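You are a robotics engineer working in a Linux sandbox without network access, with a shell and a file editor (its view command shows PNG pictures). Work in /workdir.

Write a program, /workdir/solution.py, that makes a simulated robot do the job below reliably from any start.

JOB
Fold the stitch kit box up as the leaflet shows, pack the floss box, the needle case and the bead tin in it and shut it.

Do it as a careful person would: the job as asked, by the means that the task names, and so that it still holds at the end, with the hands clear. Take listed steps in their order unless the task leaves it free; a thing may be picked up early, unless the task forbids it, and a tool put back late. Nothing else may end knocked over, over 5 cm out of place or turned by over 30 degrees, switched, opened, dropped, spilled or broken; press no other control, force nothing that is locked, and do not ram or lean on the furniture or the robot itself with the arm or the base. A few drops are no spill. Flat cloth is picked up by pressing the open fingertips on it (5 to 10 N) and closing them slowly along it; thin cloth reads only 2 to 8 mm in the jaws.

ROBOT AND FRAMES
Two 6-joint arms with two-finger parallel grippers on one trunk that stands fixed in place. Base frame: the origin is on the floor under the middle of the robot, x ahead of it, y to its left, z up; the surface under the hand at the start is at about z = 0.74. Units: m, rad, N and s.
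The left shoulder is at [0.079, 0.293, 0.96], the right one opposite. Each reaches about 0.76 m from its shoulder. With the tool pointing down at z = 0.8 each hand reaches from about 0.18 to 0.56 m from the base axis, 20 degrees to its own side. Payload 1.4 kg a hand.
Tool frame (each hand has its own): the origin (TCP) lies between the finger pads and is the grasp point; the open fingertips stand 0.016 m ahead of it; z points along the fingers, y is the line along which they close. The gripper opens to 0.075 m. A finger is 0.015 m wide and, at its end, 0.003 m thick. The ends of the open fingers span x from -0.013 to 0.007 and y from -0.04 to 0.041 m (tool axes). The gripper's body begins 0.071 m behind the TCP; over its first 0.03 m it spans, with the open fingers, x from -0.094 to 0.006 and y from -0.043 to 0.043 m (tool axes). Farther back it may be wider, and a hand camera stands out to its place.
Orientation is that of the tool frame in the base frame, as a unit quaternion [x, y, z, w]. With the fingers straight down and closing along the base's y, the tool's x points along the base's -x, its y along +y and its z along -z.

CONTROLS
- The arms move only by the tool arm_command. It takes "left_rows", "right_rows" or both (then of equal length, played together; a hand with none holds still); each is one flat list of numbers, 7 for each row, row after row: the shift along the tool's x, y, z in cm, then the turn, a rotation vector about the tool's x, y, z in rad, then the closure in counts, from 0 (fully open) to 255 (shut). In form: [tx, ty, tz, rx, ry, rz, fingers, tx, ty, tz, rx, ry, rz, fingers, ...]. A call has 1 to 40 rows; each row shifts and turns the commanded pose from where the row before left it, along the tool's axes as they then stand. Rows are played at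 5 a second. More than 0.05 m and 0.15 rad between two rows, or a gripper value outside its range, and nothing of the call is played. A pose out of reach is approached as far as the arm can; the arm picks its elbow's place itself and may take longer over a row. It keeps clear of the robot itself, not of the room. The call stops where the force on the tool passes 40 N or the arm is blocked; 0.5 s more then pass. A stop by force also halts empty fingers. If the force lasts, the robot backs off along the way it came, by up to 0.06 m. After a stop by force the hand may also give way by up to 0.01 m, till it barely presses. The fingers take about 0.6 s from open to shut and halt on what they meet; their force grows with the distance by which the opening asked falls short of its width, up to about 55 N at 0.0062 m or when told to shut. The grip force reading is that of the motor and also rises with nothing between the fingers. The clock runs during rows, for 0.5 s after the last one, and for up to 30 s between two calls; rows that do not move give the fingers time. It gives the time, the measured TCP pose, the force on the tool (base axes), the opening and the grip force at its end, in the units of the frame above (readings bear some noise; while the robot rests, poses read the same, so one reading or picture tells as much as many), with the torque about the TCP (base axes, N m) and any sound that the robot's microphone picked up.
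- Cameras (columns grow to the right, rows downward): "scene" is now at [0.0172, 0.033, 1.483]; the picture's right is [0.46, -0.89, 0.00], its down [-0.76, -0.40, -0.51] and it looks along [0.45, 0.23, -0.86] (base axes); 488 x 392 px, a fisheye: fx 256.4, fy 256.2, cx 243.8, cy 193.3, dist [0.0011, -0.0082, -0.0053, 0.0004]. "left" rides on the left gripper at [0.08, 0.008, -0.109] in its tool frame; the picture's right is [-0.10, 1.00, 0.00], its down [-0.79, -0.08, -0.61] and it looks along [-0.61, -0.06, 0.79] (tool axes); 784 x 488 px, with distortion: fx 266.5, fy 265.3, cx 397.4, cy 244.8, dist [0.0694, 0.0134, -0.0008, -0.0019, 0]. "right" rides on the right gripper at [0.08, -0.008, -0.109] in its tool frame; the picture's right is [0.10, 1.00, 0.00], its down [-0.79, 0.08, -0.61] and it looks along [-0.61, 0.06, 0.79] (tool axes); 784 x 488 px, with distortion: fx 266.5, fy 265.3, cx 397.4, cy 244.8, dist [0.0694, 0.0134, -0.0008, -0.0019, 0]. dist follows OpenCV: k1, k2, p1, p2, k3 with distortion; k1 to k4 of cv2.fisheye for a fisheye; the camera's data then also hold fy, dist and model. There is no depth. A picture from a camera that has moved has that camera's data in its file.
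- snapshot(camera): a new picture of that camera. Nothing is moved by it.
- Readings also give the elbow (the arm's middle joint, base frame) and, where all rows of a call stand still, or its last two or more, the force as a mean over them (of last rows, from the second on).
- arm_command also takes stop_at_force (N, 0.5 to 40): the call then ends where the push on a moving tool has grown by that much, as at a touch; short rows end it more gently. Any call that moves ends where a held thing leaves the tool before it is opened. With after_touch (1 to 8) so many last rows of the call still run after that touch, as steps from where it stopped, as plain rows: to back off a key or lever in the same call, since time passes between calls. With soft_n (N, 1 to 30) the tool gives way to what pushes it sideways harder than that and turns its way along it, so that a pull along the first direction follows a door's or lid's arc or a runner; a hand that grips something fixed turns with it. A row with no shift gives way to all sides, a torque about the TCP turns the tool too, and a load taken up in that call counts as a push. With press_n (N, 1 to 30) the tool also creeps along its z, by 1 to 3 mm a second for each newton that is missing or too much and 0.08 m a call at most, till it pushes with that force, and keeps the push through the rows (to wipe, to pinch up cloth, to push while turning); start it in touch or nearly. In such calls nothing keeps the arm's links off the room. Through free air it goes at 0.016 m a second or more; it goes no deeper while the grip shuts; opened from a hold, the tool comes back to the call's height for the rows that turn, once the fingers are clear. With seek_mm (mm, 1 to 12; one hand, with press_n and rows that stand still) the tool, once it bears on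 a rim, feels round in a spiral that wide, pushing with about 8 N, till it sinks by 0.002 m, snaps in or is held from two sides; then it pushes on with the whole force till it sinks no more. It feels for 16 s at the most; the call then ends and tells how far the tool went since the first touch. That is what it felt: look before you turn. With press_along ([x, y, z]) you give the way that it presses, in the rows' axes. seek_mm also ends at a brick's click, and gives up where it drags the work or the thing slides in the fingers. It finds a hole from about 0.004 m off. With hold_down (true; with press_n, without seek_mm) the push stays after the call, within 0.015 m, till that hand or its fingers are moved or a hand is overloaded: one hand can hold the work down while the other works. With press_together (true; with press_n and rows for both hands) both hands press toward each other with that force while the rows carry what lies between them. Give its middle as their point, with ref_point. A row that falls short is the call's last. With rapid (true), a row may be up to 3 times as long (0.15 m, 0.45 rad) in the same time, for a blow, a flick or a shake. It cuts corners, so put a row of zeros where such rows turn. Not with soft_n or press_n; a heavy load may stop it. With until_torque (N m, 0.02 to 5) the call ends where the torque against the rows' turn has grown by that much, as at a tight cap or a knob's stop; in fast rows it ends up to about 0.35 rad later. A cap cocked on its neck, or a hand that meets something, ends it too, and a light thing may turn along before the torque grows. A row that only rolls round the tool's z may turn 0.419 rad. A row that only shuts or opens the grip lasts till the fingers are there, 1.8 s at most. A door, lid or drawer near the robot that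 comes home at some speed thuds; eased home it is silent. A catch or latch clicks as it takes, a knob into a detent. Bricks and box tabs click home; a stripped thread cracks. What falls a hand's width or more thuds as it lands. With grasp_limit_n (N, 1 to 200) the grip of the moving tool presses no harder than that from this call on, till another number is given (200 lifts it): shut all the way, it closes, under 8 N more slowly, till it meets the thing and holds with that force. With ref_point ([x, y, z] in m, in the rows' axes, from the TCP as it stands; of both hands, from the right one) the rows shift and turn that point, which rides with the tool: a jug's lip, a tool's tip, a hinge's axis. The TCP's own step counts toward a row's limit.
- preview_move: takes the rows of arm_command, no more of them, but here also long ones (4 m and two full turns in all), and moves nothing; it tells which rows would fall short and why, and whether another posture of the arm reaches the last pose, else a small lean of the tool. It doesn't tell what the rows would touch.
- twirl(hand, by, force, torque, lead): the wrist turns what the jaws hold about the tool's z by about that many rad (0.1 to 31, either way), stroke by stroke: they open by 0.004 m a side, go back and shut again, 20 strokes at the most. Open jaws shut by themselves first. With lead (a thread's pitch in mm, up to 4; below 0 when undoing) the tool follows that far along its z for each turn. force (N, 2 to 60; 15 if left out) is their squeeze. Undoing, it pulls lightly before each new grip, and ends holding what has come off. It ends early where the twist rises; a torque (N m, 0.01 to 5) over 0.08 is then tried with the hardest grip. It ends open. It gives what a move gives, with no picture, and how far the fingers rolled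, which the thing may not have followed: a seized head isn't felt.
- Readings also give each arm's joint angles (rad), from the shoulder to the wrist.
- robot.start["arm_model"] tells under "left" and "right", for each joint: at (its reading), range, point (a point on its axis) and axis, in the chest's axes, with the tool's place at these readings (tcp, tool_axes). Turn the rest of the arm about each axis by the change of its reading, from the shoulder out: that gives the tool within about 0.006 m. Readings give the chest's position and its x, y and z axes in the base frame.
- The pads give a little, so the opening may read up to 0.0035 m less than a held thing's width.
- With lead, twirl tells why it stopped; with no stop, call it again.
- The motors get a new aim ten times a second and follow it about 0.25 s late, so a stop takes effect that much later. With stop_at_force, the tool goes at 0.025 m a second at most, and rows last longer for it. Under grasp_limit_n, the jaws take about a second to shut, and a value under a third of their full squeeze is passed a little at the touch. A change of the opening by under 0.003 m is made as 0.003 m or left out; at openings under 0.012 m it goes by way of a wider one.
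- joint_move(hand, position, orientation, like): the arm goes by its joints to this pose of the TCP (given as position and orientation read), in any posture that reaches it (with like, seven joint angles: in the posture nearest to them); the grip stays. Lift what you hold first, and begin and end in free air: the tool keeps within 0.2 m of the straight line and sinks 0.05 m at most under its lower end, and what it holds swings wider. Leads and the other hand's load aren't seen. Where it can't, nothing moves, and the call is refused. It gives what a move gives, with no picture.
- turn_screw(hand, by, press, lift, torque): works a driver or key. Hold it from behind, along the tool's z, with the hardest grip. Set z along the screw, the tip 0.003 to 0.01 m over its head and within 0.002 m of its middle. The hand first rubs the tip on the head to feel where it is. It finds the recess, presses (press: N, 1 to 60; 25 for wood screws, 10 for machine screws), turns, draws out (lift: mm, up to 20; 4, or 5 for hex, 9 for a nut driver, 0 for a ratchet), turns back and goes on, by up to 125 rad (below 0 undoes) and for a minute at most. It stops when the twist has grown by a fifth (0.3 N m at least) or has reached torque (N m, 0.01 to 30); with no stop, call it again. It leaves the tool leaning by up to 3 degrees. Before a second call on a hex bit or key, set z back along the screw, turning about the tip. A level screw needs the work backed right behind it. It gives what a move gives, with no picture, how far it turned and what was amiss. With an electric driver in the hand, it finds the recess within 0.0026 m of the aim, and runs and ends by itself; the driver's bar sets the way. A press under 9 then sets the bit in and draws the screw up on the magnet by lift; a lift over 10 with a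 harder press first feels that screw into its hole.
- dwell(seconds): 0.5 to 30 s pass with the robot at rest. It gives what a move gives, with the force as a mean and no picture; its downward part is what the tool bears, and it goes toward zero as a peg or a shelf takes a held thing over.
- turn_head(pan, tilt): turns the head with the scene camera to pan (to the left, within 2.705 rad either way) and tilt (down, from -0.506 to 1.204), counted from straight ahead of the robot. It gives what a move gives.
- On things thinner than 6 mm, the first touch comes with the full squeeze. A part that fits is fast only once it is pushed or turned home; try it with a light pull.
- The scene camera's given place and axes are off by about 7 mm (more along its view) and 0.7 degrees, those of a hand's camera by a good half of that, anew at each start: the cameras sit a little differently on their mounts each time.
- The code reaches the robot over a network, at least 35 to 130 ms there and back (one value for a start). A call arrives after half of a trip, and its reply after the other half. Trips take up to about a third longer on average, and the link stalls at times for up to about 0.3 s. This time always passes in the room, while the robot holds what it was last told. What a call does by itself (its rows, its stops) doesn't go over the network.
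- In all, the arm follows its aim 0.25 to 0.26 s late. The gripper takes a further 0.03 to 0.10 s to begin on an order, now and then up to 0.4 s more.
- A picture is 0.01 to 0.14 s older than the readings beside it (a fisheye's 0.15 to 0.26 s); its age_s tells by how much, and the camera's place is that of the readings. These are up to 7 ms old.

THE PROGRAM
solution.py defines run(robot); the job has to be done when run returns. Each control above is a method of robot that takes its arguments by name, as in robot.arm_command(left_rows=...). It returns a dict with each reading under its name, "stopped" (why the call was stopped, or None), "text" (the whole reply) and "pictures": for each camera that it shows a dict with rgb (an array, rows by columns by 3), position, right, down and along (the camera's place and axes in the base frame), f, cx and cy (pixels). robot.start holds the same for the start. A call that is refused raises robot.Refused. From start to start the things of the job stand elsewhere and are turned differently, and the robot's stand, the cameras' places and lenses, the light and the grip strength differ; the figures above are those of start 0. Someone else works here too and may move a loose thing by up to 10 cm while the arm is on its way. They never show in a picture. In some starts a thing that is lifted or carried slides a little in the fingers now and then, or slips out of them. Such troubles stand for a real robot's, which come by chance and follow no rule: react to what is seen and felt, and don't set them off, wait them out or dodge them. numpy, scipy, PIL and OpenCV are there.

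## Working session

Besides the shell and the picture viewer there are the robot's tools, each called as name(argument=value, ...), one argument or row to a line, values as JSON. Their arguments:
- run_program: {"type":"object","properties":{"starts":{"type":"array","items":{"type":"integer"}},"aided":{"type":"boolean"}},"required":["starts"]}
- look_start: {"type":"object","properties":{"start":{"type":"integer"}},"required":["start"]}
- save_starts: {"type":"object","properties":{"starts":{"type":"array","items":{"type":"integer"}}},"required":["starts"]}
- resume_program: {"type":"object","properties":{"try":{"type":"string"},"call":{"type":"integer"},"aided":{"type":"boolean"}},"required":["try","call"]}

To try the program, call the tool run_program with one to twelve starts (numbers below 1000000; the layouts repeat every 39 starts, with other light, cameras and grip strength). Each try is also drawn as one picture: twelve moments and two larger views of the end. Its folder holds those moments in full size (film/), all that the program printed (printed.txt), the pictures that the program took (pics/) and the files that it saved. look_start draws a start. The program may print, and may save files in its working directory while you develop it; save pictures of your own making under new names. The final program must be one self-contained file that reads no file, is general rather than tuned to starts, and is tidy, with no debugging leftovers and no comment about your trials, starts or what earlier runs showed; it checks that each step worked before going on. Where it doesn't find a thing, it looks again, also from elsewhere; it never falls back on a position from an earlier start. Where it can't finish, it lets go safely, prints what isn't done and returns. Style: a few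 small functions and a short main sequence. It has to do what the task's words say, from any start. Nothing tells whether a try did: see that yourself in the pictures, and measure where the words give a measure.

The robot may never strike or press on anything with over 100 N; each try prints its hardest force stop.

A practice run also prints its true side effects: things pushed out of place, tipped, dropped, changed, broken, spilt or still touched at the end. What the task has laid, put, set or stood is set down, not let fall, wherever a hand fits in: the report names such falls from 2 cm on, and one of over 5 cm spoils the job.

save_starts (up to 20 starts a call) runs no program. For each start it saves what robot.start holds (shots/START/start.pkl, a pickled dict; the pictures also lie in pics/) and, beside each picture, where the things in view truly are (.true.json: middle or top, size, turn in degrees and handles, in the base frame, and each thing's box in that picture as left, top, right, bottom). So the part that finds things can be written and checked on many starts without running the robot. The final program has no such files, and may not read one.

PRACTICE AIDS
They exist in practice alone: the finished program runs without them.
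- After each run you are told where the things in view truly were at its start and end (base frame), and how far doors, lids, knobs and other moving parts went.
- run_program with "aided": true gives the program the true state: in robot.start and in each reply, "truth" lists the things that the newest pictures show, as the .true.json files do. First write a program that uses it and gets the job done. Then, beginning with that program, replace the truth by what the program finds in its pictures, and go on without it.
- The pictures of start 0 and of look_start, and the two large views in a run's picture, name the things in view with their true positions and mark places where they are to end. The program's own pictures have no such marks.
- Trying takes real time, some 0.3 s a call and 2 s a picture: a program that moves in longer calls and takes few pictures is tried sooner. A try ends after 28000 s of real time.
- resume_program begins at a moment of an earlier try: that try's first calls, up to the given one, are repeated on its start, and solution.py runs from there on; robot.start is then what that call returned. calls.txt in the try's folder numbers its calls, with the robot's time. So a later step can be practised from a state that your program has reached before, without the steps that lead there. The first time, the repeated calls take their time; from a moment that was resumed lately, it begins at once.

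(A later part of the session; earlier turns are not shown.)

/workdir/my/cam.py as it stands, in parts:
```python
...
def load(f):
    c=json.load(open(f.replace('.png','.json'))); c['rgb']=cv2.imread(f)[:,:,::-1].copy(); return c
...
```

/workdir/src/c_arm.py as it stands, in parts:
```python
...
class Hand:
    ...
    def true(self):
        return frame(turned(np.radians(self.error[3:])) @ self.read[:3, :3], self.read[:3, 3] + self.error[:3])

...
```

```bash
cd /workdir; cat src/a_geom.py src/b_vis.py
```

```text
import cv2
import numpy as np
from scipy.spatial.transform import Rotation

# Lengths are in mm and angles in degrees; heights count from the table top.
TABLE_Z = 740.0
X, Y, Z = np.eye(3)


def unit(v):
    return np.asarray(v, float) / np.linalg.norm(v)


def rot(axis, deg):
    return Rotation.from_rotvec(unit(axis) * np.radians(deg)).as_matrix()


def frame(R=np.eye(3), p=(0, 0, 0)):
    T = np.eye(4)
    T[:3, :3], T[:3, 3] = R, p
    return T


def about(R, point):
    """The rigid motion that turns by R round a point."""
    return frame(R, point - R @ point)


def apply(T, points):
    return np.asarray(points, float) @ T[:3, :3].T + T[:3, 3]


def flat_frame(x, y, yaw):
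    return frame(rot(Z, yaw), (x, y, 0))


def wrap(deg):
    return (deg + 180) % 360 - 180


# ---------------------------------------------------------------- the blank
# Box axes: u along the front wall, v from the front wall to the lid, z up.
CARD = 2.8


def mirrored(half):
    return half + [(-u, v) for u, v in half[::-1]]


def make_panels():
    """name: (parent, a point of its crease, direction away from the crease, outline)"""
    panels = {
        'base': (None, None, None, mirrored([(86.5, -71.6), (86.5, 71.6)])),
        'front': ('base', (0, -71.6), (0, -1), mirrored([(87.8, -119.6), (87.8, -71.6)])),
        'top': ('front', (0, -119.6), (0, -1), mirrored([(84.5, -126.5), (84.5, -119.6)])),
        'inner': ('top', (0, -126.5), (0, -1), mirrored([(81, -170.9), (84.2, -126.5)])),
        'back': ('base', (0, 71.6), (0, 1), mirrored([(86.7, 71.6), (86.7, 119.6)])),
        'lid': ('back', (0, 119.6), (0, 1), mirrored([(83.2, 119.6), (83.2, 252.5)])),
        'flap': ('lid', (0, 252.5), (0, 1), mirrored([(77, 252.5), (77, 272), (73, 285), (65, 292.5)])),
    }
    halves = {
        'side': ('base', (86.5, 0), (1, 0), [(86.5, -68.2), (134.4, -68.2), (134.4, 68.2), (86.5, 68.2)]),
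        'front ear': ('side', (0, -68.2), (0, -1), [(90.7, -68.2), (90.7, -126.6), (122.1, -126.6), (132.4, -106.7), (132.6, -68.2)]),
        'back ear': ('side', (0, 68.2), (0, 1), [(90.2, 68.2), (132.6, 68.2), (132.6, 101.7), (122.5, 122.4), (90.2, 122.4)]),
        'wing': ('lid', (82, 0), (1, 0), [(83.2, 125.2), (93, 127.4), (101.4, 133.6), (113.4, 150.3), (122.1, 167.7), (122.1, 229.2), (83.2, 244.2)]),
        'tab': ('inner', None, None, [(31, -174.4), (64, -174.4), (64, -170.9), (31, -170.9)]),
    }
    for s in (-1, 1):
        for name, (parent, point, out, outline) in halves.items():
            panels[name, s] = ((parent, s) if parent in halves else parent,
                               point and (s * point[0], point[1]), out and (s * out[0], out[1]),
                               [(s * u, v) for u, v in outline[::s]])
    return panels


PANELS = make_panels()
CREASES = [name for name, panel in PANELS.items() if panel[1]]
SLOTS = [[(s * 30, -67.6), (s * 66.5, -67.6), (s * 66.5, -62.9), (s * 30, -62.9)][::-s] for s in (-1, 1)]


def crease(name):
    """A point and the axis of a panel's crease in the flat blank, and the way out from it."""
    _, point, out, _ = PANELS[name]
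    out = np.array([*out, 0.0])
    return np.array([*point, CARD / 2]), np.cross(out, Z), out


def panel_frames(root, folds):
    """For each panel, the motion that takes it from the flat blank to its place."""
    frames = {}
    for name, (parent, point, _, _) in PANELS.items():
        frames[name] = frames[parent] if parent else root
        if point:
            point, axis, _ = crease(name)
            frames[name] = frames[name] @ about(rot(axis, folds[name]), point)
    return frames


# ---------------------------------------------------------------- pictures
class View:
    """A picture, undistorted and white-balanced, with its camera's place."""

    def __init__(self, picture, pivot=None):
        rgb = picture['rgb']
        h, w = rgb.shape[:2]
        K = np.array([[picture['f'], 0, picture['cx']], [0, picture['fy'], picture['cy']], [0, 0, 1.0]])
        fisheye = picture['model'] == 'fisheye'
        self.f = picture['f'] * (1.5 if fisheye else 1)
        self.size = (2 * w, 2 * h) if fisheye else (w, h)
        self.centre = np.array(self.size) / 2
        pinhole = np.array([[self.f, 0, self.centre[0]], [0, self.f, self.centre[1]], [0, 0, 1]])
        undistort = cv2.fisheye.initUndistortRectifyMap if fisheye else cv2.initUndistortRectifyMap
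        maps = undistort(K, np.array(picture['dist'], float), np.eye(3), pinhole, self.size, cv2.CV_32FC1)
        rgb = cv2.remap(cv2.GaussianBlur(rgb.astype(np.float32), (0, 0), 0.6), *maps, cv2.INTER_LINEAR)
        sample = rgb[::4, ::4].reshape(-1, 3)
        total = sample.sum(1)
        grey = (np.ptp(sample, axis=1) < 0.07 * total) & (total > 30)
        white = np.median(sample[grey & (total >= np.percentile(total[grey], 75))], 0)
        self.rgb = rgb / white.astype(np.float32)
        r, g, b = cv2.split(self.rgb)
        self.light = (r + g + b) / 3
        brown = np.minimum(r - b, 2.6 * np.minimum(g - b, r - g + 0.02)) / (self.light + 0.03)
        self.card = np.clip((brown - 0.16) / 0.12, -1, 1)
        self.card[self.card < 0] *= np.clip((self.light[self.card < 0] - 0.27) / 0.15, 0, 1)
        axes = np.column_stack([picture[k] for k in ('right', 'down', 'along')])
        self.read = frame(Rotation.from_matrix(axes).as_matrix(), np.array(picture['position']) * 1000 - TABLE_Z * Z)
        self.pivot = self.read[:3, 3] if pivot is None else pivot
        self.spread = np.array([7, 7, 9, 0.7, 0.7, 0.7] if fisheye else [8, 8, 8, 4, 4, 4])
        self.prior = np.zeros(6)
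        self.error = np.zeros(6)

    def correction(self):
        """The motion from where the camera is read to where it truly is."""
        turn = Rotation.from_rotvec(np.radians(self.error[3:])).as_matrix()
        return frame(p=self.error[:3]) @ about(turn, self.pivot)

    def pose(self):
        return self.correction() @ self.read

    def project(self, points):
        q = apply(np.linalg.inv(self.pose()), points)
        return q[:, :2] / np.maximum(q[:, 2:], 1) * self.f + self.centre, q

    def ground(self, pixels, height=0.0):
        """Where the rays through these pixels meet a level plane."""
        T = self.pose()
        rays = np.column_stack([(np.asarray(pixels) - self.centre) / self.f, np.ones(len(pixels))]) @ T[:3, :3].T
        return T[:3, 3] + rays * ((height - T[2, 3]) / np.minimum(rays[:, 2:], -1e-3))

    def inside(self, pixels, margin=2):
        return ((pixels > margin) & (pixels < np.array(self.size) - 1 - margin)).all(-1)


def lookup(image, pixels):
    pixels = np.asarray(pixels, np.float32).reshape(len(pixels), -1, 2)
    return cv2.remap(image, pixels[..., 0], pixels[..., 1], cv2.INTER_LINEAR)


def rim_samples(outline, spacing=5.0):
    """Points along both faces' edges of a panel, and the edges' directions."""
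    points, tangents = [], []
    for a, b in zip(np.array(outline), np.roll(outline, -1, 0)):
        n = max(1, int(np.linalg.norm(b - a) / spacing))
        for z in (0, CARD):
            points += [[*(a + (b - a) * (i + 0.5) / n), z] for i in range(n)]
            tangents += [[*unit(b - a), 0]] * n
    return np.array(points), np.array(tangents)


RIMS = {name: rim_samples(panel[3]) for name, panel in PANELS.items()}
RIMS['base'] = tuple(np.vstack(parts) for parts in zip(RIMS['base'], *[rim_samples(slot, 4) for slot in SLOTS]))
CORNERS = {name: np.array([(*p, z) for p in panel[3] for z in (0, CARD)]) for name, panel in PANELS.items()}


def ancestors(name):
    return [name] + ancestors(PANELS[name][0]) if name else []


def silhouette(view, frames):
    """The pixels that the card would cover."""
    mask = np.zeros(view.size[::-1], np.uint8)
    for name, T in frames.items():
        pixels, q = view.project(apply(T, np.vstack([CORNERS[name], RIMS[name][0]])))
        pixels = pixels[q[:, 2] > 15]
        if len(pixels) > 2:
            cv2.fillConvexPoly(mask, cv2.convexHull((pixels * 16).astype(np.int32)), 1, shift=4)
        if name == 'base':
            for slot in SLOTS:
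                faces = [view.project(apply(T, [(*p, z) for p in slot])) for z in (0, CARD)]
                if min(q[:, 2].min() for _, q in faces) > 15:
                    area, hole = cv2.intersectConvexConvex(*[pixels.astype(np.float32) for pixels, _ in faces])
                    if area > 20:
                        cv2.fillConvexPoly(mask, (hole * 16).astype(np.int32), 0, shift=4)
    return mask.astype(np.float32)


def outline_offsets(view, frames, reach):
    """Seek the card's outline across the model's. Gives, for each point of it: its panel, its
    place, the pixels that it moves per mm, the pixels that it is off and the variance of that."""
    mask = silhouette(view, frames)
    names = np.concatenate([[i] * len(RIMS[name][0]) for i, name in enumerate(frames)])
    points = np.vstack([apply(T, RIMS[name][0]) for name, T in frames.items()])
    tangents = np.vstack([RIMS[name][1] @ T[:3, :3].T for name, T in frames.items()])
    pixels, q = view.project(points)
    along = view.project(points + tangents)[0] - pixels
    normals = along[:, ::-1] * (1, -1) / (np.linalg.norm(along, axis=1, keepdims=True) + 1e-9)
    ahead, behind = (lookup(mask, pixels + s * 1.5 * normals)[:, 0] for s in (1, -1))
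    normals *= np.sign(behind - ahead)[:, None]
    steps = np.arange(-reach, reach) + 0.5
    lines = pixels[:, None] + steps[:, None] * normals[:, None]
    keep = (q[:, 2] > 30) & view.inside(pixels) & (abs(behind - ahead) > 0.7)
    if not keep.any():
        return None
    names, points, q, normals, lines = (a[keep] for a in (names, points, q, normals, lines))
    covered = lookup(mask, lines) > 0.5
    room = np.minimum(*[np.cumprod(half, 1)[:, 2:].sum(1) for half in
                        (covered[:, reach - 1::-1] | (steps[reach:] < 2), ~covered[:, reach:] | (steps[reach:] < 2))]) + 2
    seen = lookup(view.card, lines) * (abs(steps) < room[:, None])
    score = np.cumsum(np.pad(seen, ((0, 0), (1, 0))), 1) * 1.5
    chance = np.exp(score - score.max(1, keepdims=True))
    chance /= chance.sum(1, keepdims=True)
    places = np.arange(-reach, reach + 1)
    offsets = chance @ places
    variance = chance @ places ** 2 - offsets ** 2
    clear = (score.max(1) - np.maximum(score[:, 0], score[:, -1]) > 1.5) & (room > min(reach / 2, 12) - 1)
    slope = np.column_stack([normals, -(normals * q[:, :2]).sum(1) / q[:, 2]]) * view.f / q[:, 2:]
    return tuple(a[clear] for a in (names, points, slope @ view.pose()[:3, :3].T, offsets, variance))


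class Box:
    """What is known of the box: its place on the table and the angle of each fold."""

    def __init__(self, place):
        self.place = np.array(place, float)
        self.folds = dict.fromkeys(CREASES, 0.0)

    def frames(self):
        return panel_frames(flat_frame(*self.place), self.folds)

    def search(self, view, turns=range(0, 360, 5), cell=5):
        """Find the place afresh, by laying the outline over a plan of the table."""
        xs, ys = np.arange(-100, 1000, cell), np.arange(-700, 800, cell)
        plan = lookup(view.card, view.project(np.array([(x, y, 0) for x in xs for y in ys]))[0].reshape(len(xs), -1, 2))
        half, eye, best = 320 // cell, view.pose()[:3, 3], -np.inf
        for yaw in turns:
            shape = np.zeros((2 * half + 1,) * 2, np.uint8)
            for name, T in panel_frames(flat_frame(*self.place[:2], yaw), self.folds).items():
                points = apply(T, CORNERS[name])
                shadow = (eye + (points - eye) * eye[2] / (eye[2] - points[:, 2:]))[:, :2] - self.place[:2]
                cv2.fillConvexPoly(shape, cv2.convexHull(np.round(shadow[:, ::-1] / cell + half).astype(np.int32)), 1)
            pattern = 1.5 * shape - 0.5 * cv2.dilate(shape, np.ones((7, 7)))
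            _, score, _, (j, i) = cv2.minMaxLoc(cv2.matchTemplate(plan, pattern.astype(np.float32), cv2.TM_CCORR))
            if score > best:
                best, place, share = score, (xs[i + half], ys[j + half], wrap(yaw)), score / shape.sum()
        self.place = np.array(place, float)
        return share

    def scan(self, views, name, angles):
        """Set a fold to that of these angles whose outline agrees best with the pictures."""
        def agreement(angle):
            self.folds[name] = angle
            return sum((silhouette(view, self.frames()) * view.card).sum() for view in views)
        self.folds[name] = float(max(angles, key=agreement))

    def fit(self, views, moved=(5, 5, 3), loose=None, reaches=(48, 32, 24, 16, 10, 6, 6, 4, 4)):
        """Fit the place, the folds in `loose` (name: spread) and the cameras' errors to pictures."""
        loose = loose or {}
        spread = np.concatenate([moved, list(loose.values())] + [v.spread for v in views])
        prior = np.concatenate([self.place, [self.folds[n] for n in loose]] + [v.prior for v in views])
        state = np.concatenate([prior[:3 + len(loose)]] + [v.error for v in views])
        for reach in reaches:
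            frames = self.frames()
            rows = [r for r in (self.equations(frames, v, i, len(views), loose, reach) for i, v in enumerate(views)) if r]
            if not rows:
                return 0
            J, offsets, variance = (np.concatenate(part) for part in zip(*rows))
            step = np.zeros(len(state))
            for _ in range(6):
                scale = variance + (reach / 5) ** 2
                weight = 0.1 / scale / (1 + (offsets - J @ step) ** 2 / scale) ** 2
                step = np.linalg.solve(J.T @ (J * weight[:, None]) + np.diag(spread ** -2.0),
                                       J.T @ (weight * offsets) + (prior - state) / spread ** 2)
            state += step
            self.place = state[:3].copy()
            self.folds.update(zip(loose, state[3:]))
            for view, error in zip(views, state[3 + len(loose):].reshape(-1, 6)):
                view.error = error.copy()
        return int((abs(offsets - J @ step) < 2).sum())

    def equations(self, frames, view, index, count, loose, reach):
        found = outline_offsets(view, frames, reach)
        if found is None:
            return None
        names, points, slope, offsets, variance = found

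        def turning(point):
            return np.cross(points - point, slope) * np.pi / 180

        columns = [slope[:, :2], turning(frames['base'][:3, 3])[:, 2]]
        for name in loose:
            point, axis, _ = crease(name)
            carried = np.array([name in ancestors(n) for n in frames])[names]
            columns.append(turning(apply(frames[name], point)) @ (frames[name][:3, :3] @ axis) * carried)
        cameras = np.zeros((len(points), count, 6))
        cameras[:, index] = -np.column_stack([slope, turning(view.pivot + view.error[:3])])
        return np.column_stack(columns + [cameras.reshape(len(points), 6 * count)]), offsets, variance
```

```bash
cd /workdir; cat src/c_arm.py src/d_job.py
```

```text
# ---------------------------------------------------------------- the arms
TIP = frame(p=(0, 0, 16))
JOINTS = [0, 1, 3, 4, 5, 6]
STIFFNESS = np.array([72, 72, 72, 9, 9, 9]) * 1000.0  # of the joints, in N mm / rad


def rotvec(R):
    return Rotation.from_matrix(R).as_rotvec()


def turned(vector):
    return Rotation.from_rotvec(vector).as_matrix()


def pose(tip, along=-Z, closing=Y):
    """A fingertip pose from the way the fingers point and the line on which they close."""
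    z = unit(along)
    y = unit(closing - z * (z @ closing))
    return frame(np.column_stack([np.cross(y, z), y, z]), tip)


def blend(A, B, share):
    return frame(turned(share * rotvec(B[:3, :3] @ A[:3, :3].T)) @ A[:3, :3], A[:3, 3] + share * (B[:3, 3] - A[:3, 3]))


class Hand:
    """One arm. Its poses are those of the point between the fingertips."""

    def __init__(self, name, start):
        self.name = name
        self.side = 1 if name == 'left' else -1
        model = start['arm_model'][name]
        chest = np.array(start['chest position']) * 1000 - TABLE_Z * Z
        self.rest = np.array(model['at'])[JOINTS]
        self.limits = np.array(model['range'])[JOINTS]
        self.pivots = np.array(model['point'])[JOINTS] * 1000 + chest
        self.axes = np.array([unit(model['axis'][j]) for j in JOINTS])
        self.home = frame(Rotation.from_matrix(np.transpose(model['tool_axes'])).as_matrix(), np.array(model['tcp']) * 1000 + chest) @ TIP
        self.error = np.zeros(6)
        self.mount = np.zeros(3)
        self.note(start)
        self.aim = self.read
        self.gap = 75.0

    def note(self, reply):
        n = self.name
        self.read = frame(Rotation.from_quat(reply[n + '_orientation']).as_matrix(), np.array(reply[n + '_position']) * 1000 - TABLE_Z * Z) @ TIP
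        self.joints = np.array(reply[n + '_joint angles'])[JOINTS]
        self.force = np.array(reply[n + '_ft_force'])
        self.width = reply[n + '_grip_width'] * 1000

    def true(self):
        return frame(turned(np.radians(self.error[3:])) @ self.read[:3, :3], self.read[:3, 3] + self.error[:3])

    def tip(self):
        return self.true()[:3, 3]

    def forward(self, joints):
        """The pose at these joint angles, and its Jacobian."""
        T, pivots, axes = np.eye(4), [], []
        for pivot, axis, angle in zip(self.pivots, self.axes, joints - self.rest):
            pivots.append(apply(T, pivot))
            axes.append(T[:3, :3] @ axis)
            T = T @ about(turned(axis * angle), pivot)
        T = T @ self.home
        return T, np.vstack([np.cross(axes, T[:3, 3] - pivots).T, np.transpose(axes)])

    def solve(self, target):
        """Joint angles for a pose, and the mm by which they miss it."""
        joints, weight = np.array([0.5 * -self.side, 0.9, 1.1, 0.6, 1.57, 0]), np.array([1, 1, 1, 200, 200, 200])
        for _ in range(40):
            T, J = self.forward(joints)
            miss = weight * np.r_[target[:3, 3] - T[:3, 3], rotvec(target[:3, :3] @ T[:3, :3].T)]
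            if np.linalg.norm(miss) < 0.1:
                break
            J = J * weight[:, None]
            step = J.T @ np.linalg.solve(J @ J.T + 100 * np.eye(6), miss)
            joints = np.clip(joints + step / max(1, abs(step).max() / 0.4), *self.limits.T)
        return joints, np.linalg.norm(miss)

    def aim_for(self, target, push=None):
        """The command that brings the fingertips to a true pose while they push with a force."""
        target = frame(turned(-np.radians(self.error[3:])) @ target[:3, :3], target[:3, 3] - self.error[:3])
        if push is None:
            return target
        joints = self.solve(target)[0]
        T, J = self.forward(joints)
        return target @ np.linalg.inv(T) @ self.forward(joints + J[:3].T @ push / STIFFNESS)[0]


class Rig:
    """The robot with its two hands and its cameras."""

    def __init__(self, robot):
        self.robot = robot
        self.left, self.right = self.hands = [Hand(name, robot.start) for name in ('left', 'right')]
        self.head_error = None

    def note(self, reply):
        for hand in self.hands:
            hand.note(reply)
        return reply

    def play(self, paths, speed=30, turn=7, wait=0, **options):
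        """Move hands together through lists of (command, gap of the fingers), by at most
        `speed` mm and `turn` degrees a row. Tells whether the moves were made in full."""
        rows = {hand: [] for hand in paths}
        for i in range(max(map(len, paths.values()))):
            legs = {hand: (hand.aim, *path[min(i, len(path) - 1)]) for hand, path in paths.items()}
            count = max(max(np.linalg.norm(b[:3, 3] - a[:3, 3]) / speed, np.degrees(np.linalg.norm(rotvec(a[:3, :3].T @ b[:3, :3]))) / turn)
                        for a, b, _ in legs.values())
            shares = np.linspace(0, 1, max(1, int(np.ceil(count))) + 1)
            for hand, (a, b, gap) in legs.items():
                gap = hand.gap if gap is None else gap
                tcps = [blend(a, b, s) @ np.linalg.inv(TIP) for s in shares]
                for share, before, after in zip(shares[1:], tcps, tcps[1:]):
                    step = np.linalg.inv(before) @ after
                    rows[hand].append([*step[:3, 3] / 10, *rotvec(step[:3, :3]), 255 * (1 - (hand.gap + share * (gap - hand.gap)) / 75)])
                hand.aim, hand.gap = b, gap
        for hand in rows:
            rows[hand] += [[0] * 6 + rows[hand][-1][6:]] * wait
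        for i in range(0, len(rows[hand]), 40):
            reply = self.note(self.robot.arm_command(**{h.name + '_rows': np.ravel(r[i:i + 40]).tolist() for h, r in rows.items()}, **options))
            if reply['stopped'] or 'out of reach' in reply['text']:
                for hand in self.hands if reply['stopped'] else rows:
                    hand.aim = hand.read
                return False
        return True

    def view(self, hand=None):
        """A new picture from a hand's camera, or from the head's."""
        name = hand.name if hand else 'scene'
        view = View(self.robot.snapshot(camera=name)['pictures'][name], hand and hand.read[:3, 3])
        if hand:
            view.read[:3, 3] += hand.read[:3, :3] @ hand.mount
            view.prior = view.error = hand.error * 0.7
        elif self.head_error is not None:
            view.prior = view.error = self.head_error
            view.spread = view.spread / 20
        return view

    def find_mount(self, hand):
        """Learn how a camera sits on its hand from where it sees the open fingertips."""
        view = self.view(hand)
        view.error = np.zeros(6)
        corners = np.array([(7, -39.3, -1), (7, 39.3, -1)])
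        finger = (view.light < 0.36) & (np.ptp(view.rgb, axis=2) < 0.06)
        rays = []
        for x, y in view.project(apply(hand.read, corners))[0].astype(int):
            labels = cv2.connectedComponents(finger[y - 30:y + 30, x - 30:x + 30].astype(np.uint8))[1]
            if not labels[-1].any():
                return False
            rows, columns = np.nonzero(labels == np.bincount(labels[-1][labels[-1] > 0]).argmax())
            pixel = np.array([columns[rows < rows.min() + 3].mean() + x - 30, rows.min() + y - 30.5])
            rays.append(hand.read[:3, :3].T @ view.read[:3, :3] @ [*(pixel - view.centre) / view.f, 1])
        depths, miss = np.linalg.lstsq(np.column_stack([-rays[0], rays[1]]), corners[1] - corners[0], rcond=None)[:2]
        shift = corners.mean(0) - depths @ rays / 2 - apply(np.linalg.inv(hand.read), view.read[:3, 3])
        if miss[0] > 9 or np.linalg.norm(shift) > 20:
            return False
        hand.mount = hand.mount + shift
        return True


# ---------------------------------------------------------------- working on the box
def leaning(toward, deg):
    """The way fingers point that lean by deg from straight down toward a level direction."""
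    return np.sin(np.radians(deg)) * unit(toward) - np.cos(np.radians(deg)) * Z


def polar(out, deg):
    return np.cos(np.radians(deg)) * out + np.sin(np.radians(deg)) * Z


def raised(T, height):
    return frame(p=height * Z) @ T


class Job:
    def __init__(self, robot):
        self.rig = Rig(robot)
        self.left, self.right = self.rig.hands
        self.box = None

    def go(self, paths, **options):
        """Move hands through lists of (true pose, gap[, force pushed with])."""
        return self.rig.play({hand: [(hand.aim_for(step[0], *step[2:]), step[1]) for step in path] for hand, path in paths.items()}, **options)

    def look(self, *cameras, moved=(8, 8, 4), loose=None, unknown=None):
        views = [self.rig.view(hand) for hand in cameras]
        if unknown:
            self.box.fit(views, moved, loose)
            self.box.scan(views, unknown, range(0, 130, 6))
            loose = {**(loose or {}), unknown: 6}
        support = self.box.fit(views, moved, loose)
        for hand, view in zip(cameras, views):
            if hand:
                hand.error = view.error
            elif self.rig.head_error is None:
                self.rig.head_error = view.error
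        seen(self, cameras, views, support, loose)
        return support

    def at(self, u, v, z=0.0):
        return apply(flat_frame(*self.box.place), (u, v, z))

    def ready(self, hand):
        return pose((330, 260 * hand.side, 150), leaning(-Y * hand.side, 10))

    def touch_pose(self, hand, point):
        """Fingertips on a point, leaning away from the other hand, and outward as far as the reach asks."""
        away = (point - hand.pivots[0]) * (1, 1, 0)
        lean = np.clip((np.linalg.norm(away) - 400) / 4.5, 0, 50)
        return pose(point, leaning(away, lean) - 0.35 * hand.side * Y)

    def drag(self, goal, spots):
        """Slide the box to a place with fingertips pressed on it. spots: hand -> (u, v)"""
        start = self.box.place
        way = np.array([*(goal[:2] - start[:2]), wrap(goal[2] - start[2])])
        places = [start + s * way for s in np.linspace(0, 1, 2 + int(abs(way[2]) / 15))]
        tracks = {hand: [apply(flat_frame(*place), (*spot, CARD)) for place in places] for hand, spot in spots.items()}
        self.go({h: [(raised(self.touch_pose(h, t[0]), 60), 0)] for h, t in tracks.items()}, speed=40)
        self.go({h: [(self.touch_pose(h, t[0]), 0), (self.touch_pose(h, t[0]), 0, -5 * Z)] for h, t in tracks.items()}, speed=15)
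        show(self.rig, 'down', *spots)
        self.go({h: [(self.touch_pose(h, b), 0, -5 * Z + 3.5 * (b - a) / (np.linalg.norm(b - a) + 1)) for a, b in zip(t, t[1:])] for h, t in tracks.items()}, speed=15)
        show(self.rig, 'dragged', *spots)
        self.go({h: [(self.touch_pose(h, t[-1]), 0), (raised(self.touch_pose(h, t[-1]), 60), 0)] for h, t in tracks.items()})
        self.box.place = places[-1]

    def find_box(self):
        view = self.rig.view()
        share = self.box.search(view)
        support = self.box.fit([view], (8, 8, 4), reaches=(16, 10, 6, 4, 4))
        print('search', share); seen(self, [None], [view], support, None)

    def turn_blank(self, goal):
        """Turn the flat blank by two opposite ears, in strokes that keep the hands side by side."""
        for _ in range(6):
            left = wrap(goal[2] - self.box.place[2])
            if abs(left) < 8 and np.linalg.norm(goal[:2] - self.box.place[:2]) < 20:
                return True
            strokes = []
            for spot in ((110, 95), (-110, 95), (110, -95), (-110, -95)):
                bearing = wrap(np.degrees(np.arctan2(spot[1], spot[0])) + self.box.place[2] - 90)
                if abs(bearing) < 60:
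                    turn = np.clip(bearing + left, -55, 55) - bearing
                    strokes.append((abs(left - turn) + 0.1 * abs(bearing + turn / 2), turn, spot))
            _, turn, spot = min(strokes)
            self.drag(np.array([*goal[:2], self.box.place[2] + turn]), {self.left: spot, self.right: -np.array(spot)})
            self.find_box()
        return False

    def hinge(self, name, along=0.0):
        """A point of a panel's crease as it lies, and the level way out from it."""
        point, axis, out = crease(name)
        T = self.box.frames()[PANELS[name][0]]
        return apply(T, point + along * abs(axis)), T[:3, :3] @ out

    def hold(self, hand, u, v):
        """Press the card down at a point; gives the hand's pose."""
        held = pose(self.at(u, v, CARD), leaning(-Y * hand.side, 25) + self.touch_pose(hand, self.at(u, v))[0, 2] * X)
        self.go({hand: [(raised(held, 65), 0)]}, speed=40)
        self.go({hand: [(held, 0), (held, 0, -18 * Z)]}, speed=14)
        return held

    def let_go(self, hand, held):
        self.go({hand: [(held, 0), (raised(held, 70), 0)]})

    def lift_edge(self, hand, holder, held, name, length, along=0.0, push=10.0, lifting=6.5, top=50, tries=5):
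        """Raise a flat panel's edge: push a finger pad against it and carry it up by friction."""
        gap = 20

        def finger(point):
            T = pose(point, leaning(-out, 12), out * np.sign(out[1]))
            return frame(p=-T[:3, 1] * np.sign(out[1]) * gap / 2) @ T

        for _ in range(tries):
            hinge, out = self.hinge(name, along)
            self.go({hand: [(finger(hinge + (length + 14) * out + 30 * Z), gap)], holder: [(held, 0, -18 * Z)]}, speed=40)
            self.look(hand)
            hinge, out = self.hinge(name, along)
            edge = hinge + length * out - CARD / 2 * Z
            self.go({hand: [(finger(edge + 11 * out + 8 * Z), gap), (finger(edge + 10 * out), gap, -3 * Z), (finger(edge), gap, -3 * Z - push * out)],
                     holder: [(held, 0, -18 * Z)] * 2 + [(held, 0, -18 * Z + 0.6 * push * out)]}, speed=9)
            show(self.rig, 'in', hand, holder)
            self.go({hand: [(finger(hinge + length * polar(out, a)), gap, min(lifting, 0.5 * a) * polar(out, a + 90) - push * polar(out, a)) for a in (5, 13, 25, top)]}, speed=3)
            show(self.rig, 'up', hand, holder)
            corner = hand.tip() + gap / 2 * out - hinge
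            angle = np.degrees(np.arctan2(corner[2], corner @ out))
            held_on = hand.force @ polar(out, angle) > 0.5 * push
            self.go({hand: [(finger(hinge + (length + 12) * polar(out, angle)), gap), (finger(edge + 20 * out + 38 * Z), gap)], holder: [(held, 0, -18 * Z)]}, speed=15)
            show(self.rig, f'back {angle:.0f} {held_on}', hand)
            if held_on and angle > 0.6 * top:
                self.box.folds[name] = 0.55 * (angle - 10)
                return True
        return False

    def fold_over(self, hand, name, length, angle, along=0.0, seconds=6):
        radius = length - 13

        def finger(point):
            return pose(point, leaning(-out, 42), out * np.sign(out[1]))

        hinge, out = self.hinge(name, along)
        self.go({hand: [(finger(hinge + (length + 20) * out + 25 * Z), 0)]})
        self.look(hand, loose={name: 10})
        hinge, out = self.hinge(name, along)
        self.go({hand: [(finger(hinge + (length + 14) * out + 2 * Z), 0), (finger(hinge + radius * out + 2 * Z), 0, -1 * Z - 2 * out)] +
                 [(finger(hinge + radius * polar(out, a) - 4 * polar(out, a + 90)), 0, 6.5 * polar(out, a + 90)) for a in (*range(20, angle - 10, 25), angle)]}, speed=8)
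        for extra in (4, 7, 10, 13, 16):
            tip = hand.tip() - hinge
            reached = np.degrees(np.arctan2(tip[2], tip @ out)) - 3
            show(self.rig, f'over {reached:.0f}', hand)
            if reached > angle - 2:
                break
            self.go({hand: [(finger(hinge + radius * polar(out, angle) - 4 * polar(out, angle + 90)), 0, (6.5 + extra) * polar(out, angle + 90))]}, speed=4)
        self.rig.note(self.rig.robot.dwell(seconds=seconds))
        show(self.rig, 'dwelt', hand)
        self.go({hand: [(finger(hinge + radius * polar(out, 100)), 0), (finger(hinge + 45 * out + 70 * Z), 0)]}, speed=20)
        self.box.folds[name] = 0.57 * angle

    def take(self, hand, grip):
        """Grip an upright wall. grip: the hand's pose in box axes."""
        self.go({hand: [(raised(flat_frame(*self.box.place) @ grip, 55), 45)]}, speed=40)
        self.look(hand)
        T = flat_frame(*self.box.place) @ grip
        self.go({hand: [(T, 45), (T, 0)]}, speed=20, wait=3, grasp_limit_n=30)
        show(self.rig, 'gripped', hand)

    def release(self, hand):
        T = hand.true()
        self.go({hand: [(T, 40)] * 2 + [(raised(T, 60), 40)]}, speed=20)

    def carry(self, hand, grip, goal):
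        """Take the box by an upright wall and slide it to a place."""
        self.take(hand, grip)
        start = self.box.place
        way = np.array([*(goal[:2] - start[:2]), wrap(goal[2] - start[2])])
        self.go({hand: [(flat_frame(*start + s * way) @ grip, 0) for s in np.linspace(0, 1, 2 + int(abs(way[2]) / 15))[1:]]}, speed=20)
        show(self.rig, 'carried', hand)
        self.release(hand)
        self.box.place = start + way

    def fold_ear(self, hand, name, angle=138):
        """Swing an ear in round its upright crease with the shut fingers as a peg."""
        def peg(turn, lift=0):
            T = self.box.frames()[PANELS[name][0]]
            point, axis, out = crease(name)
            root = apply(T, point + name[1] * 113 * X)
            radial, onward = (T[:3, :3] @ polar(out, a) for a in (turn, turn + 90))
            tip = root + 38 * radial - 10 * onward
            away = (root - hand.pivots[0]) * (1, 1, 0)
            lean = np.degrees(np.arcsin(np.clip((np.linalg.norm(away) - 440) / 186, 0, 0.8)))
            return pose(tip + lift * Z, leaning(away, lean) - 0.15 * hand.side * Y, rot(Z, -hand.side * 25 * (root[0] < 330)) @ Y), onward

        self.go({hand: [(peg(-60, 50)[0], 0)]}, speed=40)
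        self.look(hand)
        self.go({hand: [(peg(-60, 45)[0], 0), (peg(-60)[0], 0)] + [(peg(a)[0], 0, 2 * peg(a)[1]) for a in (-35, -10, 15, 40, 60)]}, speed=12)
        show(self.rig, 'ear60', hand)
        self.go({hand: [(peg(a)[0], 0, 2 * peg(a)[1]) for a in (*range(85, angle - 10, 25), angle)]}, speed=12)
        show(self.rig, 'ear', hand)
        self.rig.note(self.rig.robot.dwell(seconds=3))
        self.go({hand: [(peg(0.75 * angle, 5)[0], 0), (peg(0.45 * angle, 15)[0], 0), (peg(0.45 * angle, 50)[0], 0)]}, speed=20)
        show(self.rig, 'off', hand)
        self.box.folds[name] = 0.57 * angle

    def fork(self, name, inward, z, lean, gap, push=(0, 0)):
        """A step that sets the outer fingertip's pad so far inward of a crease, leaning inward."""
        hinge, out = self.hinge(name)
        T = pose(hinge - inward * out + (z - hinge[2]) * Z, leaning(-out, lean), out * np.sign(out[1]))
        return frame(p=-T[:3, 1] * np.sign(out[1]) * gap / 2) @ T, gap, -push[0] * out + push[1] * Z

    def raise_front(self, hand):
        """Break the front crease: go under the lifted edge and push the wall up."""
        self.go({hand: [self.fork('front', -122, 28, 42, 0)]})
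        self.look(hand, loose={'top': 10})
        self.go({hand: [self.fork('front', *step) for step in (
            (-115, 4, 42, 0), (-84, 4, 42, 0, (1, 0)), (-58, 18, 42, 0, (2, 1)), (-36, 32, 42, 0, (3, 3)), (-20, 42, 42, 0, (4, 1.5)), (-8, 44, 42, 0, (4, 0)))]}, speed=10); show(self.rig, 'f70', hand)
        self.go({hand: [self.fork('front', -55, 28, 42, 0), self.fork('front', -100, 20, 48, 0)]}, speed=20); show(self.rig, 'back', hand)

    def roll_front(self, hand):
        """Hold the front wall up with one finger, roll the inner wall over with the other, and squeeze."""
        for tag, *steps in (
                ('start', (-115, 14, 55, 58), (-70, 14, 55, 58)),
                ('up', (-35, 22, 55, 58, (1, 0)), (-18, 25, 55, 58, (1.5, -1))),
                ('at', (-9, 25, 48, 56, (2, -2))),
                ('l35', (-6, 25, 35, 50, (2, -3))),
                ('l20', (-5, 24, 20, 42, (2, -5))),
                ('l5', (-4, 20, 5, 36, (1, -7))),
                ('l0', (-3, 8, 0, 33, (0, -9)))):
            self.go({hand: [self.fork('front', *step) for step in steps]}, speed=10, turn=5) or self.go({hand: [self.fork('front', *steps[-1])]}, speed=10, turn=5); show(self.rig, tag, hand)
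        self.rig.view(hand)
        for gap in (26, 20, 14, 0):
            self.go({hand: [self.fork('front', max(-1.5, 3.5 - gap / 2), 9, 0, gap)]}, speed=3, wait=3, grasp_limit_n=50); show(self.rig, f'gap{gap}', hand)
        self.rig.view(hand)
        self.go({hand: [self.fork('front', -2, 9, 0, 13)]}, speed=3, wait=3); show(self.rig, f'relax', hand)
        self.go({hand: [self.fork('front', 3.5, 9, 0, 0)]}, speed=3, wait=3); show(self.rig, f'again', hand)
        self.release(hand); show(self.rig, 'rel', hand)

    def seat_front(self, hand):
        """Press on the top of the double wall to push its tabs down into their slots."""
        top = pose(self.at(0, -67, 52), leaning(Y, 3), hand.side * X)
        self.go({hand: [(raised(top, 25), 30)]})
        self.look(hand)
        top = pose(self.at(0, -67, 52), leaning(Y, 3), hand.side * X)
        self.go({hand: [(raised(top, 12), 30), (top, 30)]}, speed=8); show(self.rig, 'touch', hand)
        for f in (8, 16, 24):
            self.go({hand: [(top, 30, -f * Z)]}, speed=8, wait=2); show(self.rig, f'press{f}', hand)
        self.go({hand: [(top, 30), (raised(top, 40), 30)]}); show(self.rig, 'off', hand)
```

```bash
cd /workdir; cat my/e2.py; cat src/dbg.py src/harness.py 2>/dev/null; ls src
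```

```text
def begin(j):
    spy=j.rig.robot; L,R=j.left,j.right
    j.box=Box((400,100,0))
    j.go({h:[(j.ready(h),75)] for h in (L,R)},speed=45)
    spy.turn_head(pan=0.0,tilt=1.1)
    for h in (L,R): print(j.rig.find_mount(h),h.mount)
    j.find_box(); j.look(None,L,R)
    return j.turn_blank(np.array([378,0,90.]))
def sides(j):
    L,R=j.left,j.right
    for h,o,s in((R,L,-1),(L,R,1)):
        j.go({h:[(pose(j.at(s*150,0,75),leaning(-Y*h.side,12)),0)]},speed=40)
        held=j.hold(o,-s*15,0)
        if not j.lift_edge(h,o,held,('side',s),47.9): return False
        j.fold_over(h,('side',s),47.9,150)
        j.let_go(o,held)
        j.look(None,o,unknown=('side',s))
def to_g(j):
    L,R=j.left,j.right
    j.go({R:[(j.ready(R),0)]},speed=45)
    j.carry(L,pose((90,0,20),leaning(-Y,15),X),np.array([385,60,0.]))
    j.look(None,L,moved=(15,15,10),loose={('side',1):5,('side',-1):5})
def ears(j):
    L,R=j.left,j.right
    for s in(1,-1):
        j.take(L,pose((s*87,48,24),leaning(-Y,30),X)); j.box.folds['side',s]=90
        j.fold_ear(R,('front ear',s))
        j.release(L); j.box.folds['side',s]=78
    j.go({R:[(pose(j.at(0,-150,70),leaning(Y,12)),20)]})
    j.look(None,R)
def lift_front(j):
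    L,R=j.left,j.right
    j.held=j.hold(L,0,20)
    j.lift_edge(R,L,j.held,'front',99.3,top=25,lifting=4,tries=1)
def raise_front(j): j.raise_front(j.right)
def front(j):
    L,R=j.left,j.right
    j.roll_front(R)
    j.let_go(L,j.held)
    j.box.folds.update(front=90,top=90,inner=90)
    for s in(-1,1): j.box.folds['side',s]=j.box.folds['front ear',s]=90
    j.look(None,L,R)
def seat(j):
    j.left.aim=j.left.read; j.go({j.left:[(j.ready(j.left),0)]})
    j.box.folds['back ear',1]=j.box.folds['back ear',-1]=-35
    j.seat_front(j.right)
    j.box.folds['back ear',1]=j.box.folds['back ear',-1]=-35
def back_ears(j):
    L,R=j.left,j.right
    j.go({L:[(j.ready(L),0)]})
    held=j.hold(R,0,-15)
    for s in(1,-1): j.fold_ear(L,('back ear',s),145)
    j.let_go(R,held)
    j.look(None,L,R)
def seat2(j):
    L,R=j.left,j.right
    j.go({L:[(j.ready(L),0)],R:[j.fork('front',-15,75,0,36)]}); j.look(R)
    j.go({R:[j.fork('front',-15,26,0,36)]})
    j.go({R:[j.fork('front',3.5,26,0,0)]},speed=30,wait=6,grasp_limit_n=10); show(j.rig,'grip',R); print(j.rig.robot.last['text'])
    for f in (8,16,24,30):
        j.go({R:[j.fork('front',3.5,20,0,0,(0,-f))]},speed=5,wait=1); show(j.rig,f'down{f}',R)
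    j.go({R:[j.fork('front',3.5,R.tip()[2],0,0)]},speed=10)
    j.release(R); show(j.rig,'rel',R); j.look(None,R)


TRUE_NAMES = {'front': 'front wall', 'top': 'wall top', 'inner': 'inner wall', 'back': 'back wall', 'lid': 'lid', 'flap': 'lid flap'}
for _s, _n in ((-1, 'left'), (1, 'right')):
    TRUE_NAMES.update({('side', _s): _n + ' side', ('front ear', _s): _n + ' front ear', ('back ear', _s): _n + ' back ear', ('wing', _s): _n + ' lid wing'})
SHORT = {k: ''.join(w[0] for w in v.split()).upper() for k, v in TRUE_NAMES.items()}
SHORT['lid'] = 'LID'; SHORT['flap'] = 'FL'
np.set_printoptions(precision=1, suppress=True, linewidth=200)


def overlay(view, box):
    im = np.clip(view.rgb[:, :, ::-1] * 210, 0, 255).astype(np.uint8).copy()
    for name, T in box.frames().items():
        pts = np.array([(*p, CARD) for p in PANELS[name][3]])
        for a, b in zip(pts, np.roll(pts, -1, 0)):
            px, q = view.project(apply(T, a + (b - a) * np.linspace(0, 1, 12)[:, None]))
            px = px[q[:, 2] > 15]
            if len(px) > 1:
                cv2.polylines(im, [(px * 16).astype(np.int32)], False, (0, 255, 0), 1, cv2.LINE_AA, 4)
    return im


class Spy:
    """Wraps the robot: keeps the truth, prints odd lines."""
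    def __init__(self, robot):
        self._r = robot; self.start = robot.start; self.Refused = robot.Refused; self.truth = {}; self.n = 0; self.t = 0; self.note(robot.start)
    def note(self, r):
        for t in r.get('truth', []): self.truth[t['name']] = t
        self.seen = {t['name'] for t in r.get('truth', [])}; self.t = r.get('time_s', self.t)
    def __getattr__(self, k):
        f = getattr(self._r, k)
        def call(**kw):
            r = f(**kw); self.n += 1; self.note(r); self.last = r
            if k not in ('snapshot', 'preview_move'):
                odd = [l for l in r['text'].split('\n') if not l.startswith(('left_', 'right_', 'time_s', 'chest', 'head', 'left joints', 'right joints', 'truth', 'stops so far'))]
                if odd: print(f'   >>{self.n}', ' | '.join(odd)[:300])
            return r
        return call
    def state(self):
        if 'stitch kit box' not in self.truth: return ''
        b = self.truth['stitch kit box']; o = f"box{np.array(b['centre']) * 1000 - [0, 0, 740]} {b['yaw']:.0f} t{b['tilt']:.0f}"
        for k, n in TRUE_NAMES.items():
            t = self.truth.get('stitch kit box ' + n)
            if t and abs(t['now']) > 0.9: o += f" {SHORT[k]}{t['now']:.0f}" + ('' if t['name'] in self.seen else '?')
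        return o
    def box(self):
        b = self.truth['stitch kit box']; B = Box([b['centre'][0] * 1000, b['centre'][1] * 1000, b['yaw']])
        for k, n in TRUE_NAMES.items(): B.folds[k] = self.truth.get('stitch kit box ' + n, {'now': 0})['now']
        return B


def show(rig, tag, *hands):
    spy = rig.robot; o = f'{spy.n:3d} {tag:9s} t{spy.t:.0f}'
    B = np.linalg.inv(flat_frame(*spy.box().place)) if 'stitch kit box' in spy.truth else np.eye(4)
    for h in hands:
        o += f" {h.name[0]}{apply(B, h.tip())} F{(B[:3, :3] @ -h.force).round().astype(int)}" + (f" w{h.width:.0f}" if h.width > 1 else '')
    print(o, '|', spy.state())


def seen(job, cameras, views, support, loose):
    spy = job.rig.robot; o = f'{spy.n:3d} look n{support} place{job.box.place}'
    for k in loose or {}: o += f' {SHORT[k]}{job.box.folds[k]:.0f}'
    for i, (h, v) in enumerate(zip(cameras, views)):
        o += f" {h.name[0] if h else 'h'}{v.error}"
        im = overlay(v, job.box)
        cv2.imwrite(f'fit{spy.n - len(views) + 1 + i:03d}.jpg', cv2.rotate(im, cv2.ROTATE_180) if h else im[170:620, 128:848])
    print(o, '|', spy.state())


def run(robot):
    import pickle, sys, traceback, os
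    out = sys.stdout; sys.stdout = open('log.txt', 'w', buffering=1)
    if RESUME:
        d = pickle.load(open(RESUME, 'rb'))
        j = Job.__new__(Job); j.__dict__.update(d['job']); j.rig = Rig.__new__(Rig); j.rig.__dict__.update(d['rig'])
        j.rig.robot = Spy(robot); j.rig.robot.n = d['n']; j.rig.robot.truth = {**d['truth'], **j.rig.robot.truth}
        hs = []
        for hd in d['hands']:
            h = Hand.__new__(Hand); h.__dict__.update(hd); hs.append(h)
        j.left, j.right = j.rig.left, j.rig.right = j.rig.hands = hs
        j.box = Box((0, 0, 0)); j.box.__dict__.update(d['box'])
    else:
        j = Job(Spy(robot))
    try:
        for st in STAGES:
            print('=====', st.__name__); ok = st(j); spy = j.rig.robot
            d = dict(job={k: v for k, v in j.__dict__.items() if k not in ('rig', 'left', 'right', 'box')}, rig={k: v for k, v in j.rig.__dict__.items() if k not in ('robot', 'left', 'right', 'hands')},
                     hands=[h.__dict__ for h in j.rig.hands], box=j.box.__dict__, n=spy.n, truth=spy.truth)
            pickle.dump(d, open(st.__name__ + '.pkl', 'wb'))
            print('#####', st.__name__, 'call', spy.n, f't{spy.t:.0f}', ok, spy.state())
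            if ok is False: break
    except Exception:
        traceback.print_exc(file=sys.stdout); print('CRASH', file=out)
    sys.stdout = out
a_geom.py
b_vis.py
c_arm.py
d_job.py
dbg.py
harness.py
```

```bash
cd /workdir; ls start0/pics pics shots/19 shots/19/pics runs/039_start19 runs/039_start19/pics; cat runs/039_start19/log.txt; python3 - <<'E'
import json
d=json.load(open('shots/19/pics/000_scene.true.json')) if __import__('os').path.exists('shots/19/pics/000_scene.true.json') else None
import glob
print(glob.glob('shots/19/**/*.json',recursive=True))
print(json.dumps(d)[:6000])
E
```

```text
pics:

runs/039_start19:
calls.txt
film
film.png
fit149.jpg
fit158.jpg
fit159.jpg
log.txt
pics
printed.txt
seat2.pkl
solution.py

runs/039_start19/pics:
180_right.json
180_right.png
182_right.json
182_right.png
193_scene.json
193_scene.png
194_right.json
194_right.png

shots/19:
pics
start.pkl

shots/19/pics:
000_left.json
000_left.png
000_left.true.json
000_right.json
000_right.png
000_right.true.json
000_scene.json
000_scene.png
000_scene.true.json

start0/pics:
000_left.json
000_left.png
000_right.json
000_right.png
000_scene.json
000_scene.png
===== seat2
149 look n187 place[387.1  56.8   0.2] r[-0.9  0.3 -2.7  0.3 -1.8 -3.4] | box[388.  59.   1.] -1 t0 FW90 WT70 IW106 LS91 LFE90 LBE86 RS89 RFE90? RBE90
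151 grip      t263 r[  0.1 -71.5  27.7] F[-2 -1 -1] w10 | box[388.  61.   1.] 0 t0 FW90 WT70 IW109 LS91 LFE90 LBE85 RS89 RFE90? RBE90
time_s: 263.0
left_position: [0.332, 0.2697, 0.9025]
left_orientation: [-0.001, 0.997, -0.075, -0.028]
left_ft_force: [0.6, 0.2, -1.6]
left_mean force: [-0.07, -0.32, -0.98]
left_wrist_torque: [0.03, -0.07, 0.0]
left_grip_width: 0.0
left_gripper_force: 39.9
left_joint angles: [0.017, 0.265, 0.0, 1.855, 1.075, 1.419, 0.014]
left_elbow: [0.149, 0.298, 1.2152]
right_position: [0.3895, -0.0107, 0.7864]
right_orientation: [-0.03, 0.999, -0.002, -0.016]
right_ft_force: [1.8, 1.4, 0.9]
right_mean force: [1.92, 1.76, 0.36]
right_wrist_torque: [0.02, 0.01, -0.01]
right_grip_width: 0.0097
right_gripper_force: 9.7
right_joint angles: [0.658, 0.991, 0.0, 1.14, 1.038, 1.555, 0.599]
right_elbow: [0.2508, -0.1531, 1.1042]
right joints allow a turn about the tool's z of: [1.396, -2.793]
chest position: [-0.0002, -0.0001, 0.96]
chest axes: [[1.0, 0.0, 0.0], [0.0, 1.0, 0.0], [0.0, 0.0, 1.0]]
head pan, tilt: [0.0, 1.101]
152 down8     t265 r[ -0.1 -71.8  26.2] F[ -3  -2 -11] w10 | box[388.  61.   1.] 0 t0 FW90 WT70 IW109 LS91 LFE90 LBE85 RS89 RFE90? RBE90
153 down16    t267 r[  0.  -72.3  22.3] F[  0   0 -16] w10 | box[388.  61.   1.] 0 t0 FW90 WT70 IW109 LS91 LFE90 LBE85 RS89 RFE90? RBE90
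   >>154 stopped in row 7 (right hand): the force on the tool passed its limit at 40 N (the readings are from after the stop); the commanded pose is now the measured one
154 down24    t269 r[  1.7 -71.3   2.8] F[-2  0  0] w9 | box[389.  60.   2.] -1 t0 FW90 WT76 IW104 LS91 LFE90 LBE85 RS89 RFE90? RBE90
155 down30    t274 r[  1.8 -73.2  -0.3] F[  1   0 -27] w9 | box[389.  60.   1.] -1 t0 FW90 WT76 IW104 LS91 LFE90 LBE85 RS89 RFE90? RBE90
157 rel       t278 r[ -0.4 -74.6  55.3] F[4 4 1] w40 | box[389.  61.   1.] -1 t0 FW90 WT77 IW102 LS91 LFE90 LBE85 RS89 RFE90? RBE90
159 look n600 place[388.3  56.6  -0.7] h[-0.2  1.2 -6.2  0.1 -0.   0.1] r[-1.6 -1.8 -3.8  0.2 -2.3 -4.2] | box[389.  61.   1.] -1 t0 FW90 WT77 IW102 LS91 LFE90 LBE85 RS89 RFE90? RBE90
##### seat2 call 159 t278 None box[389.  61.   1.] -1 t0 FW90 WT77 IW102 LS91 LFE90 LBE85 RS89 RFE90? RBE90
['shots/19/pics/000_left.json', 'shots/19/pics/000_scene.json', 'shots/19/pics/000_scene.true.json', 'shots/19/pics/000_right.true.json', 'shots/19/pics/000_left.true.json', 'shots/19/pics/000_right.json']
{"time_s": 0.0, "things": [{"name": "stitch kit box", "centre": [0.433, 0.048, 0.741], "size": [0.173, 0.143, 0.003], "yaw": -1.0, "tilt": 0, "foot_top_z": [0.74, 0.743], "box": [188, 304, 238, 340]}, {"name": "floss box", "centre": [0.342, -0.232, 0.75], "size": [0.075, 0.042, 0.02], "yaw": 161.0, "tilt": 0, "foot_top_z": [0.74, 0.76], "box": [295, 311, 312, 338]}, {"name": "stitch kit box inside", "top": [0.433, 0.05, 0.743], "size": [0.146, 0.106], "yaw": -1.0}, {"name": "needle case", "centre": [0.529, -0.203, 0.748], "size": [0.06, 0.032, 0.017], "yaw": -123.0, "tilt": 0, "foot_top_z": [0.74, 0.757], "box": [274, 271, 293, 287]}, {"name": "bead tin", "centre": [0.316, -0.334, 0.749], "size": [0.044, 0.044, 0.018], "yaw":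 -19.0, "tilt": 0, "foot_top_z": [0.74, 0.758], "box": [328, 317, 345, 333]}, {"name": "stitch kit box left side", "centre": [0.322, 0.049, 0.741], "moves": "turns", "axis": [0.01, 1.0, 0.0], "pivot": [0.346, 0.049, 0.741], "now": 0.0, "shut_open": [90.0, 0.0], "box": [191, 333, 238, 353]}, {"name": "stitch kit box left front ear", "centre": [0.321, -0.049, 0.741], "handles": [[0.331, -0.071, 0.741]], "moves": "turns", "axis": [-1.0, 0.01, 0.0], "pivot": [0.321, -0.019, 0.741], "now": -0.0, "shut_open": [90.0, 0.0], "box": [237, 333, 258, 348]}, {"name": "stitch kit box left back ear", "centre": [0.323, 0.144, 0.741], "handles": [[0.333, 0.164, 0.741]], "moves": "turns", "axis": [1.0, -0.01, 0.0], "pivot": [0.322, 0.117, 0.741], "now": 0.0, "shut_open": [90.0, 0.0], "box": [173, 336, 193, 352]}, {"name": "stitch kit box front wall", "centre": [0.432, -0.048, 0.741], "moves": "turns", "axis": [-1.0, 0.01, 0.0], "pivot": [0.432, -0.024, 0.741], "now": -0.0, "shut_open": [90.0, 0.0], "box": [238, 287, 254, 335]}, {"name": "stitch kit box wall top", "centre": [0.432, -0.075, 0.741], "moves": "turns", "axis": [-1.0, 0.01, 0.0], "pivot": [0.432, -0.072, 0.741], "now": -0.0, "shut_open": [90.0, 0.0], "box": [246, 287, 256, 332]}, {"name": "stitch kit box back wall", "centre": [0.434, 0.144, 0.741], "moves": "turns", "axis": [1.0, -0.01, 0.0], "pivot": [0.434, 0.119, 0.741], "now": -0.0, "shut_open": [90.0, 0.0], "box": [172, 294, 191, 339]}, {"name": "stitch kit box inner wall", "centre": [0.432, -0.102, 0.741], "handles": [[0.431, -0.118, 0.741]], "moves": "turns", "axis": [-1.0, 0.01, 0.0], "pivot": [0.432, -0.079, 0.741], "now": 0.0, "shut_open": [90.0, 0.0], "box": [249, 287, 271, 332]}, {"name": "stitch kit box left lid wing", "centre": [0.334, 0.238, 0.741], "handles": [[0.321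, 0.249, 0.741]], "moves": "turns", "axis": [0.01, 1.0, 0.0], "pivot": [0.353, 0.235, 0.741], "now": 0.0, "shut_open": [90.0, 0.0], "box": [137, 332, 176, 351]}, {"name": "stitch kit box lid", "centre": [0.435, 0.234, 0.741], "moves": "turns", "axis": [1.0, -0.01, 0.0], "pivot": [0.434, 0.167, 0.741], "now": 0.0, "shut_open": [90.0, 0.0], "box": [130, 292, 182, 341]}, {"name": "stitch kit box right side", "centre": [0.544, 0.047, 0.741], "moves": "turns", "axis": [-0.01, -1.0, 0.0], "pivot": [0.519, 0.047, 0.741], "now": 0.0, "shut_open": [90.0, 0.0], "box": [220, 279, 231, 285]}, {"name": "stitch kit box right front ear", "centre": [0.543, -0.051, 0.741], "handles": [[0.538, -0.073, 0.741]], "moves": "turns", "axis": [-1.0, 0.01, 0.0], "pivot": [0.544, -0.021, 0.741], "now": -0.0, "shut_open": [90.0, 0.0], "box": [231, 277, 249, 287]}]}
```

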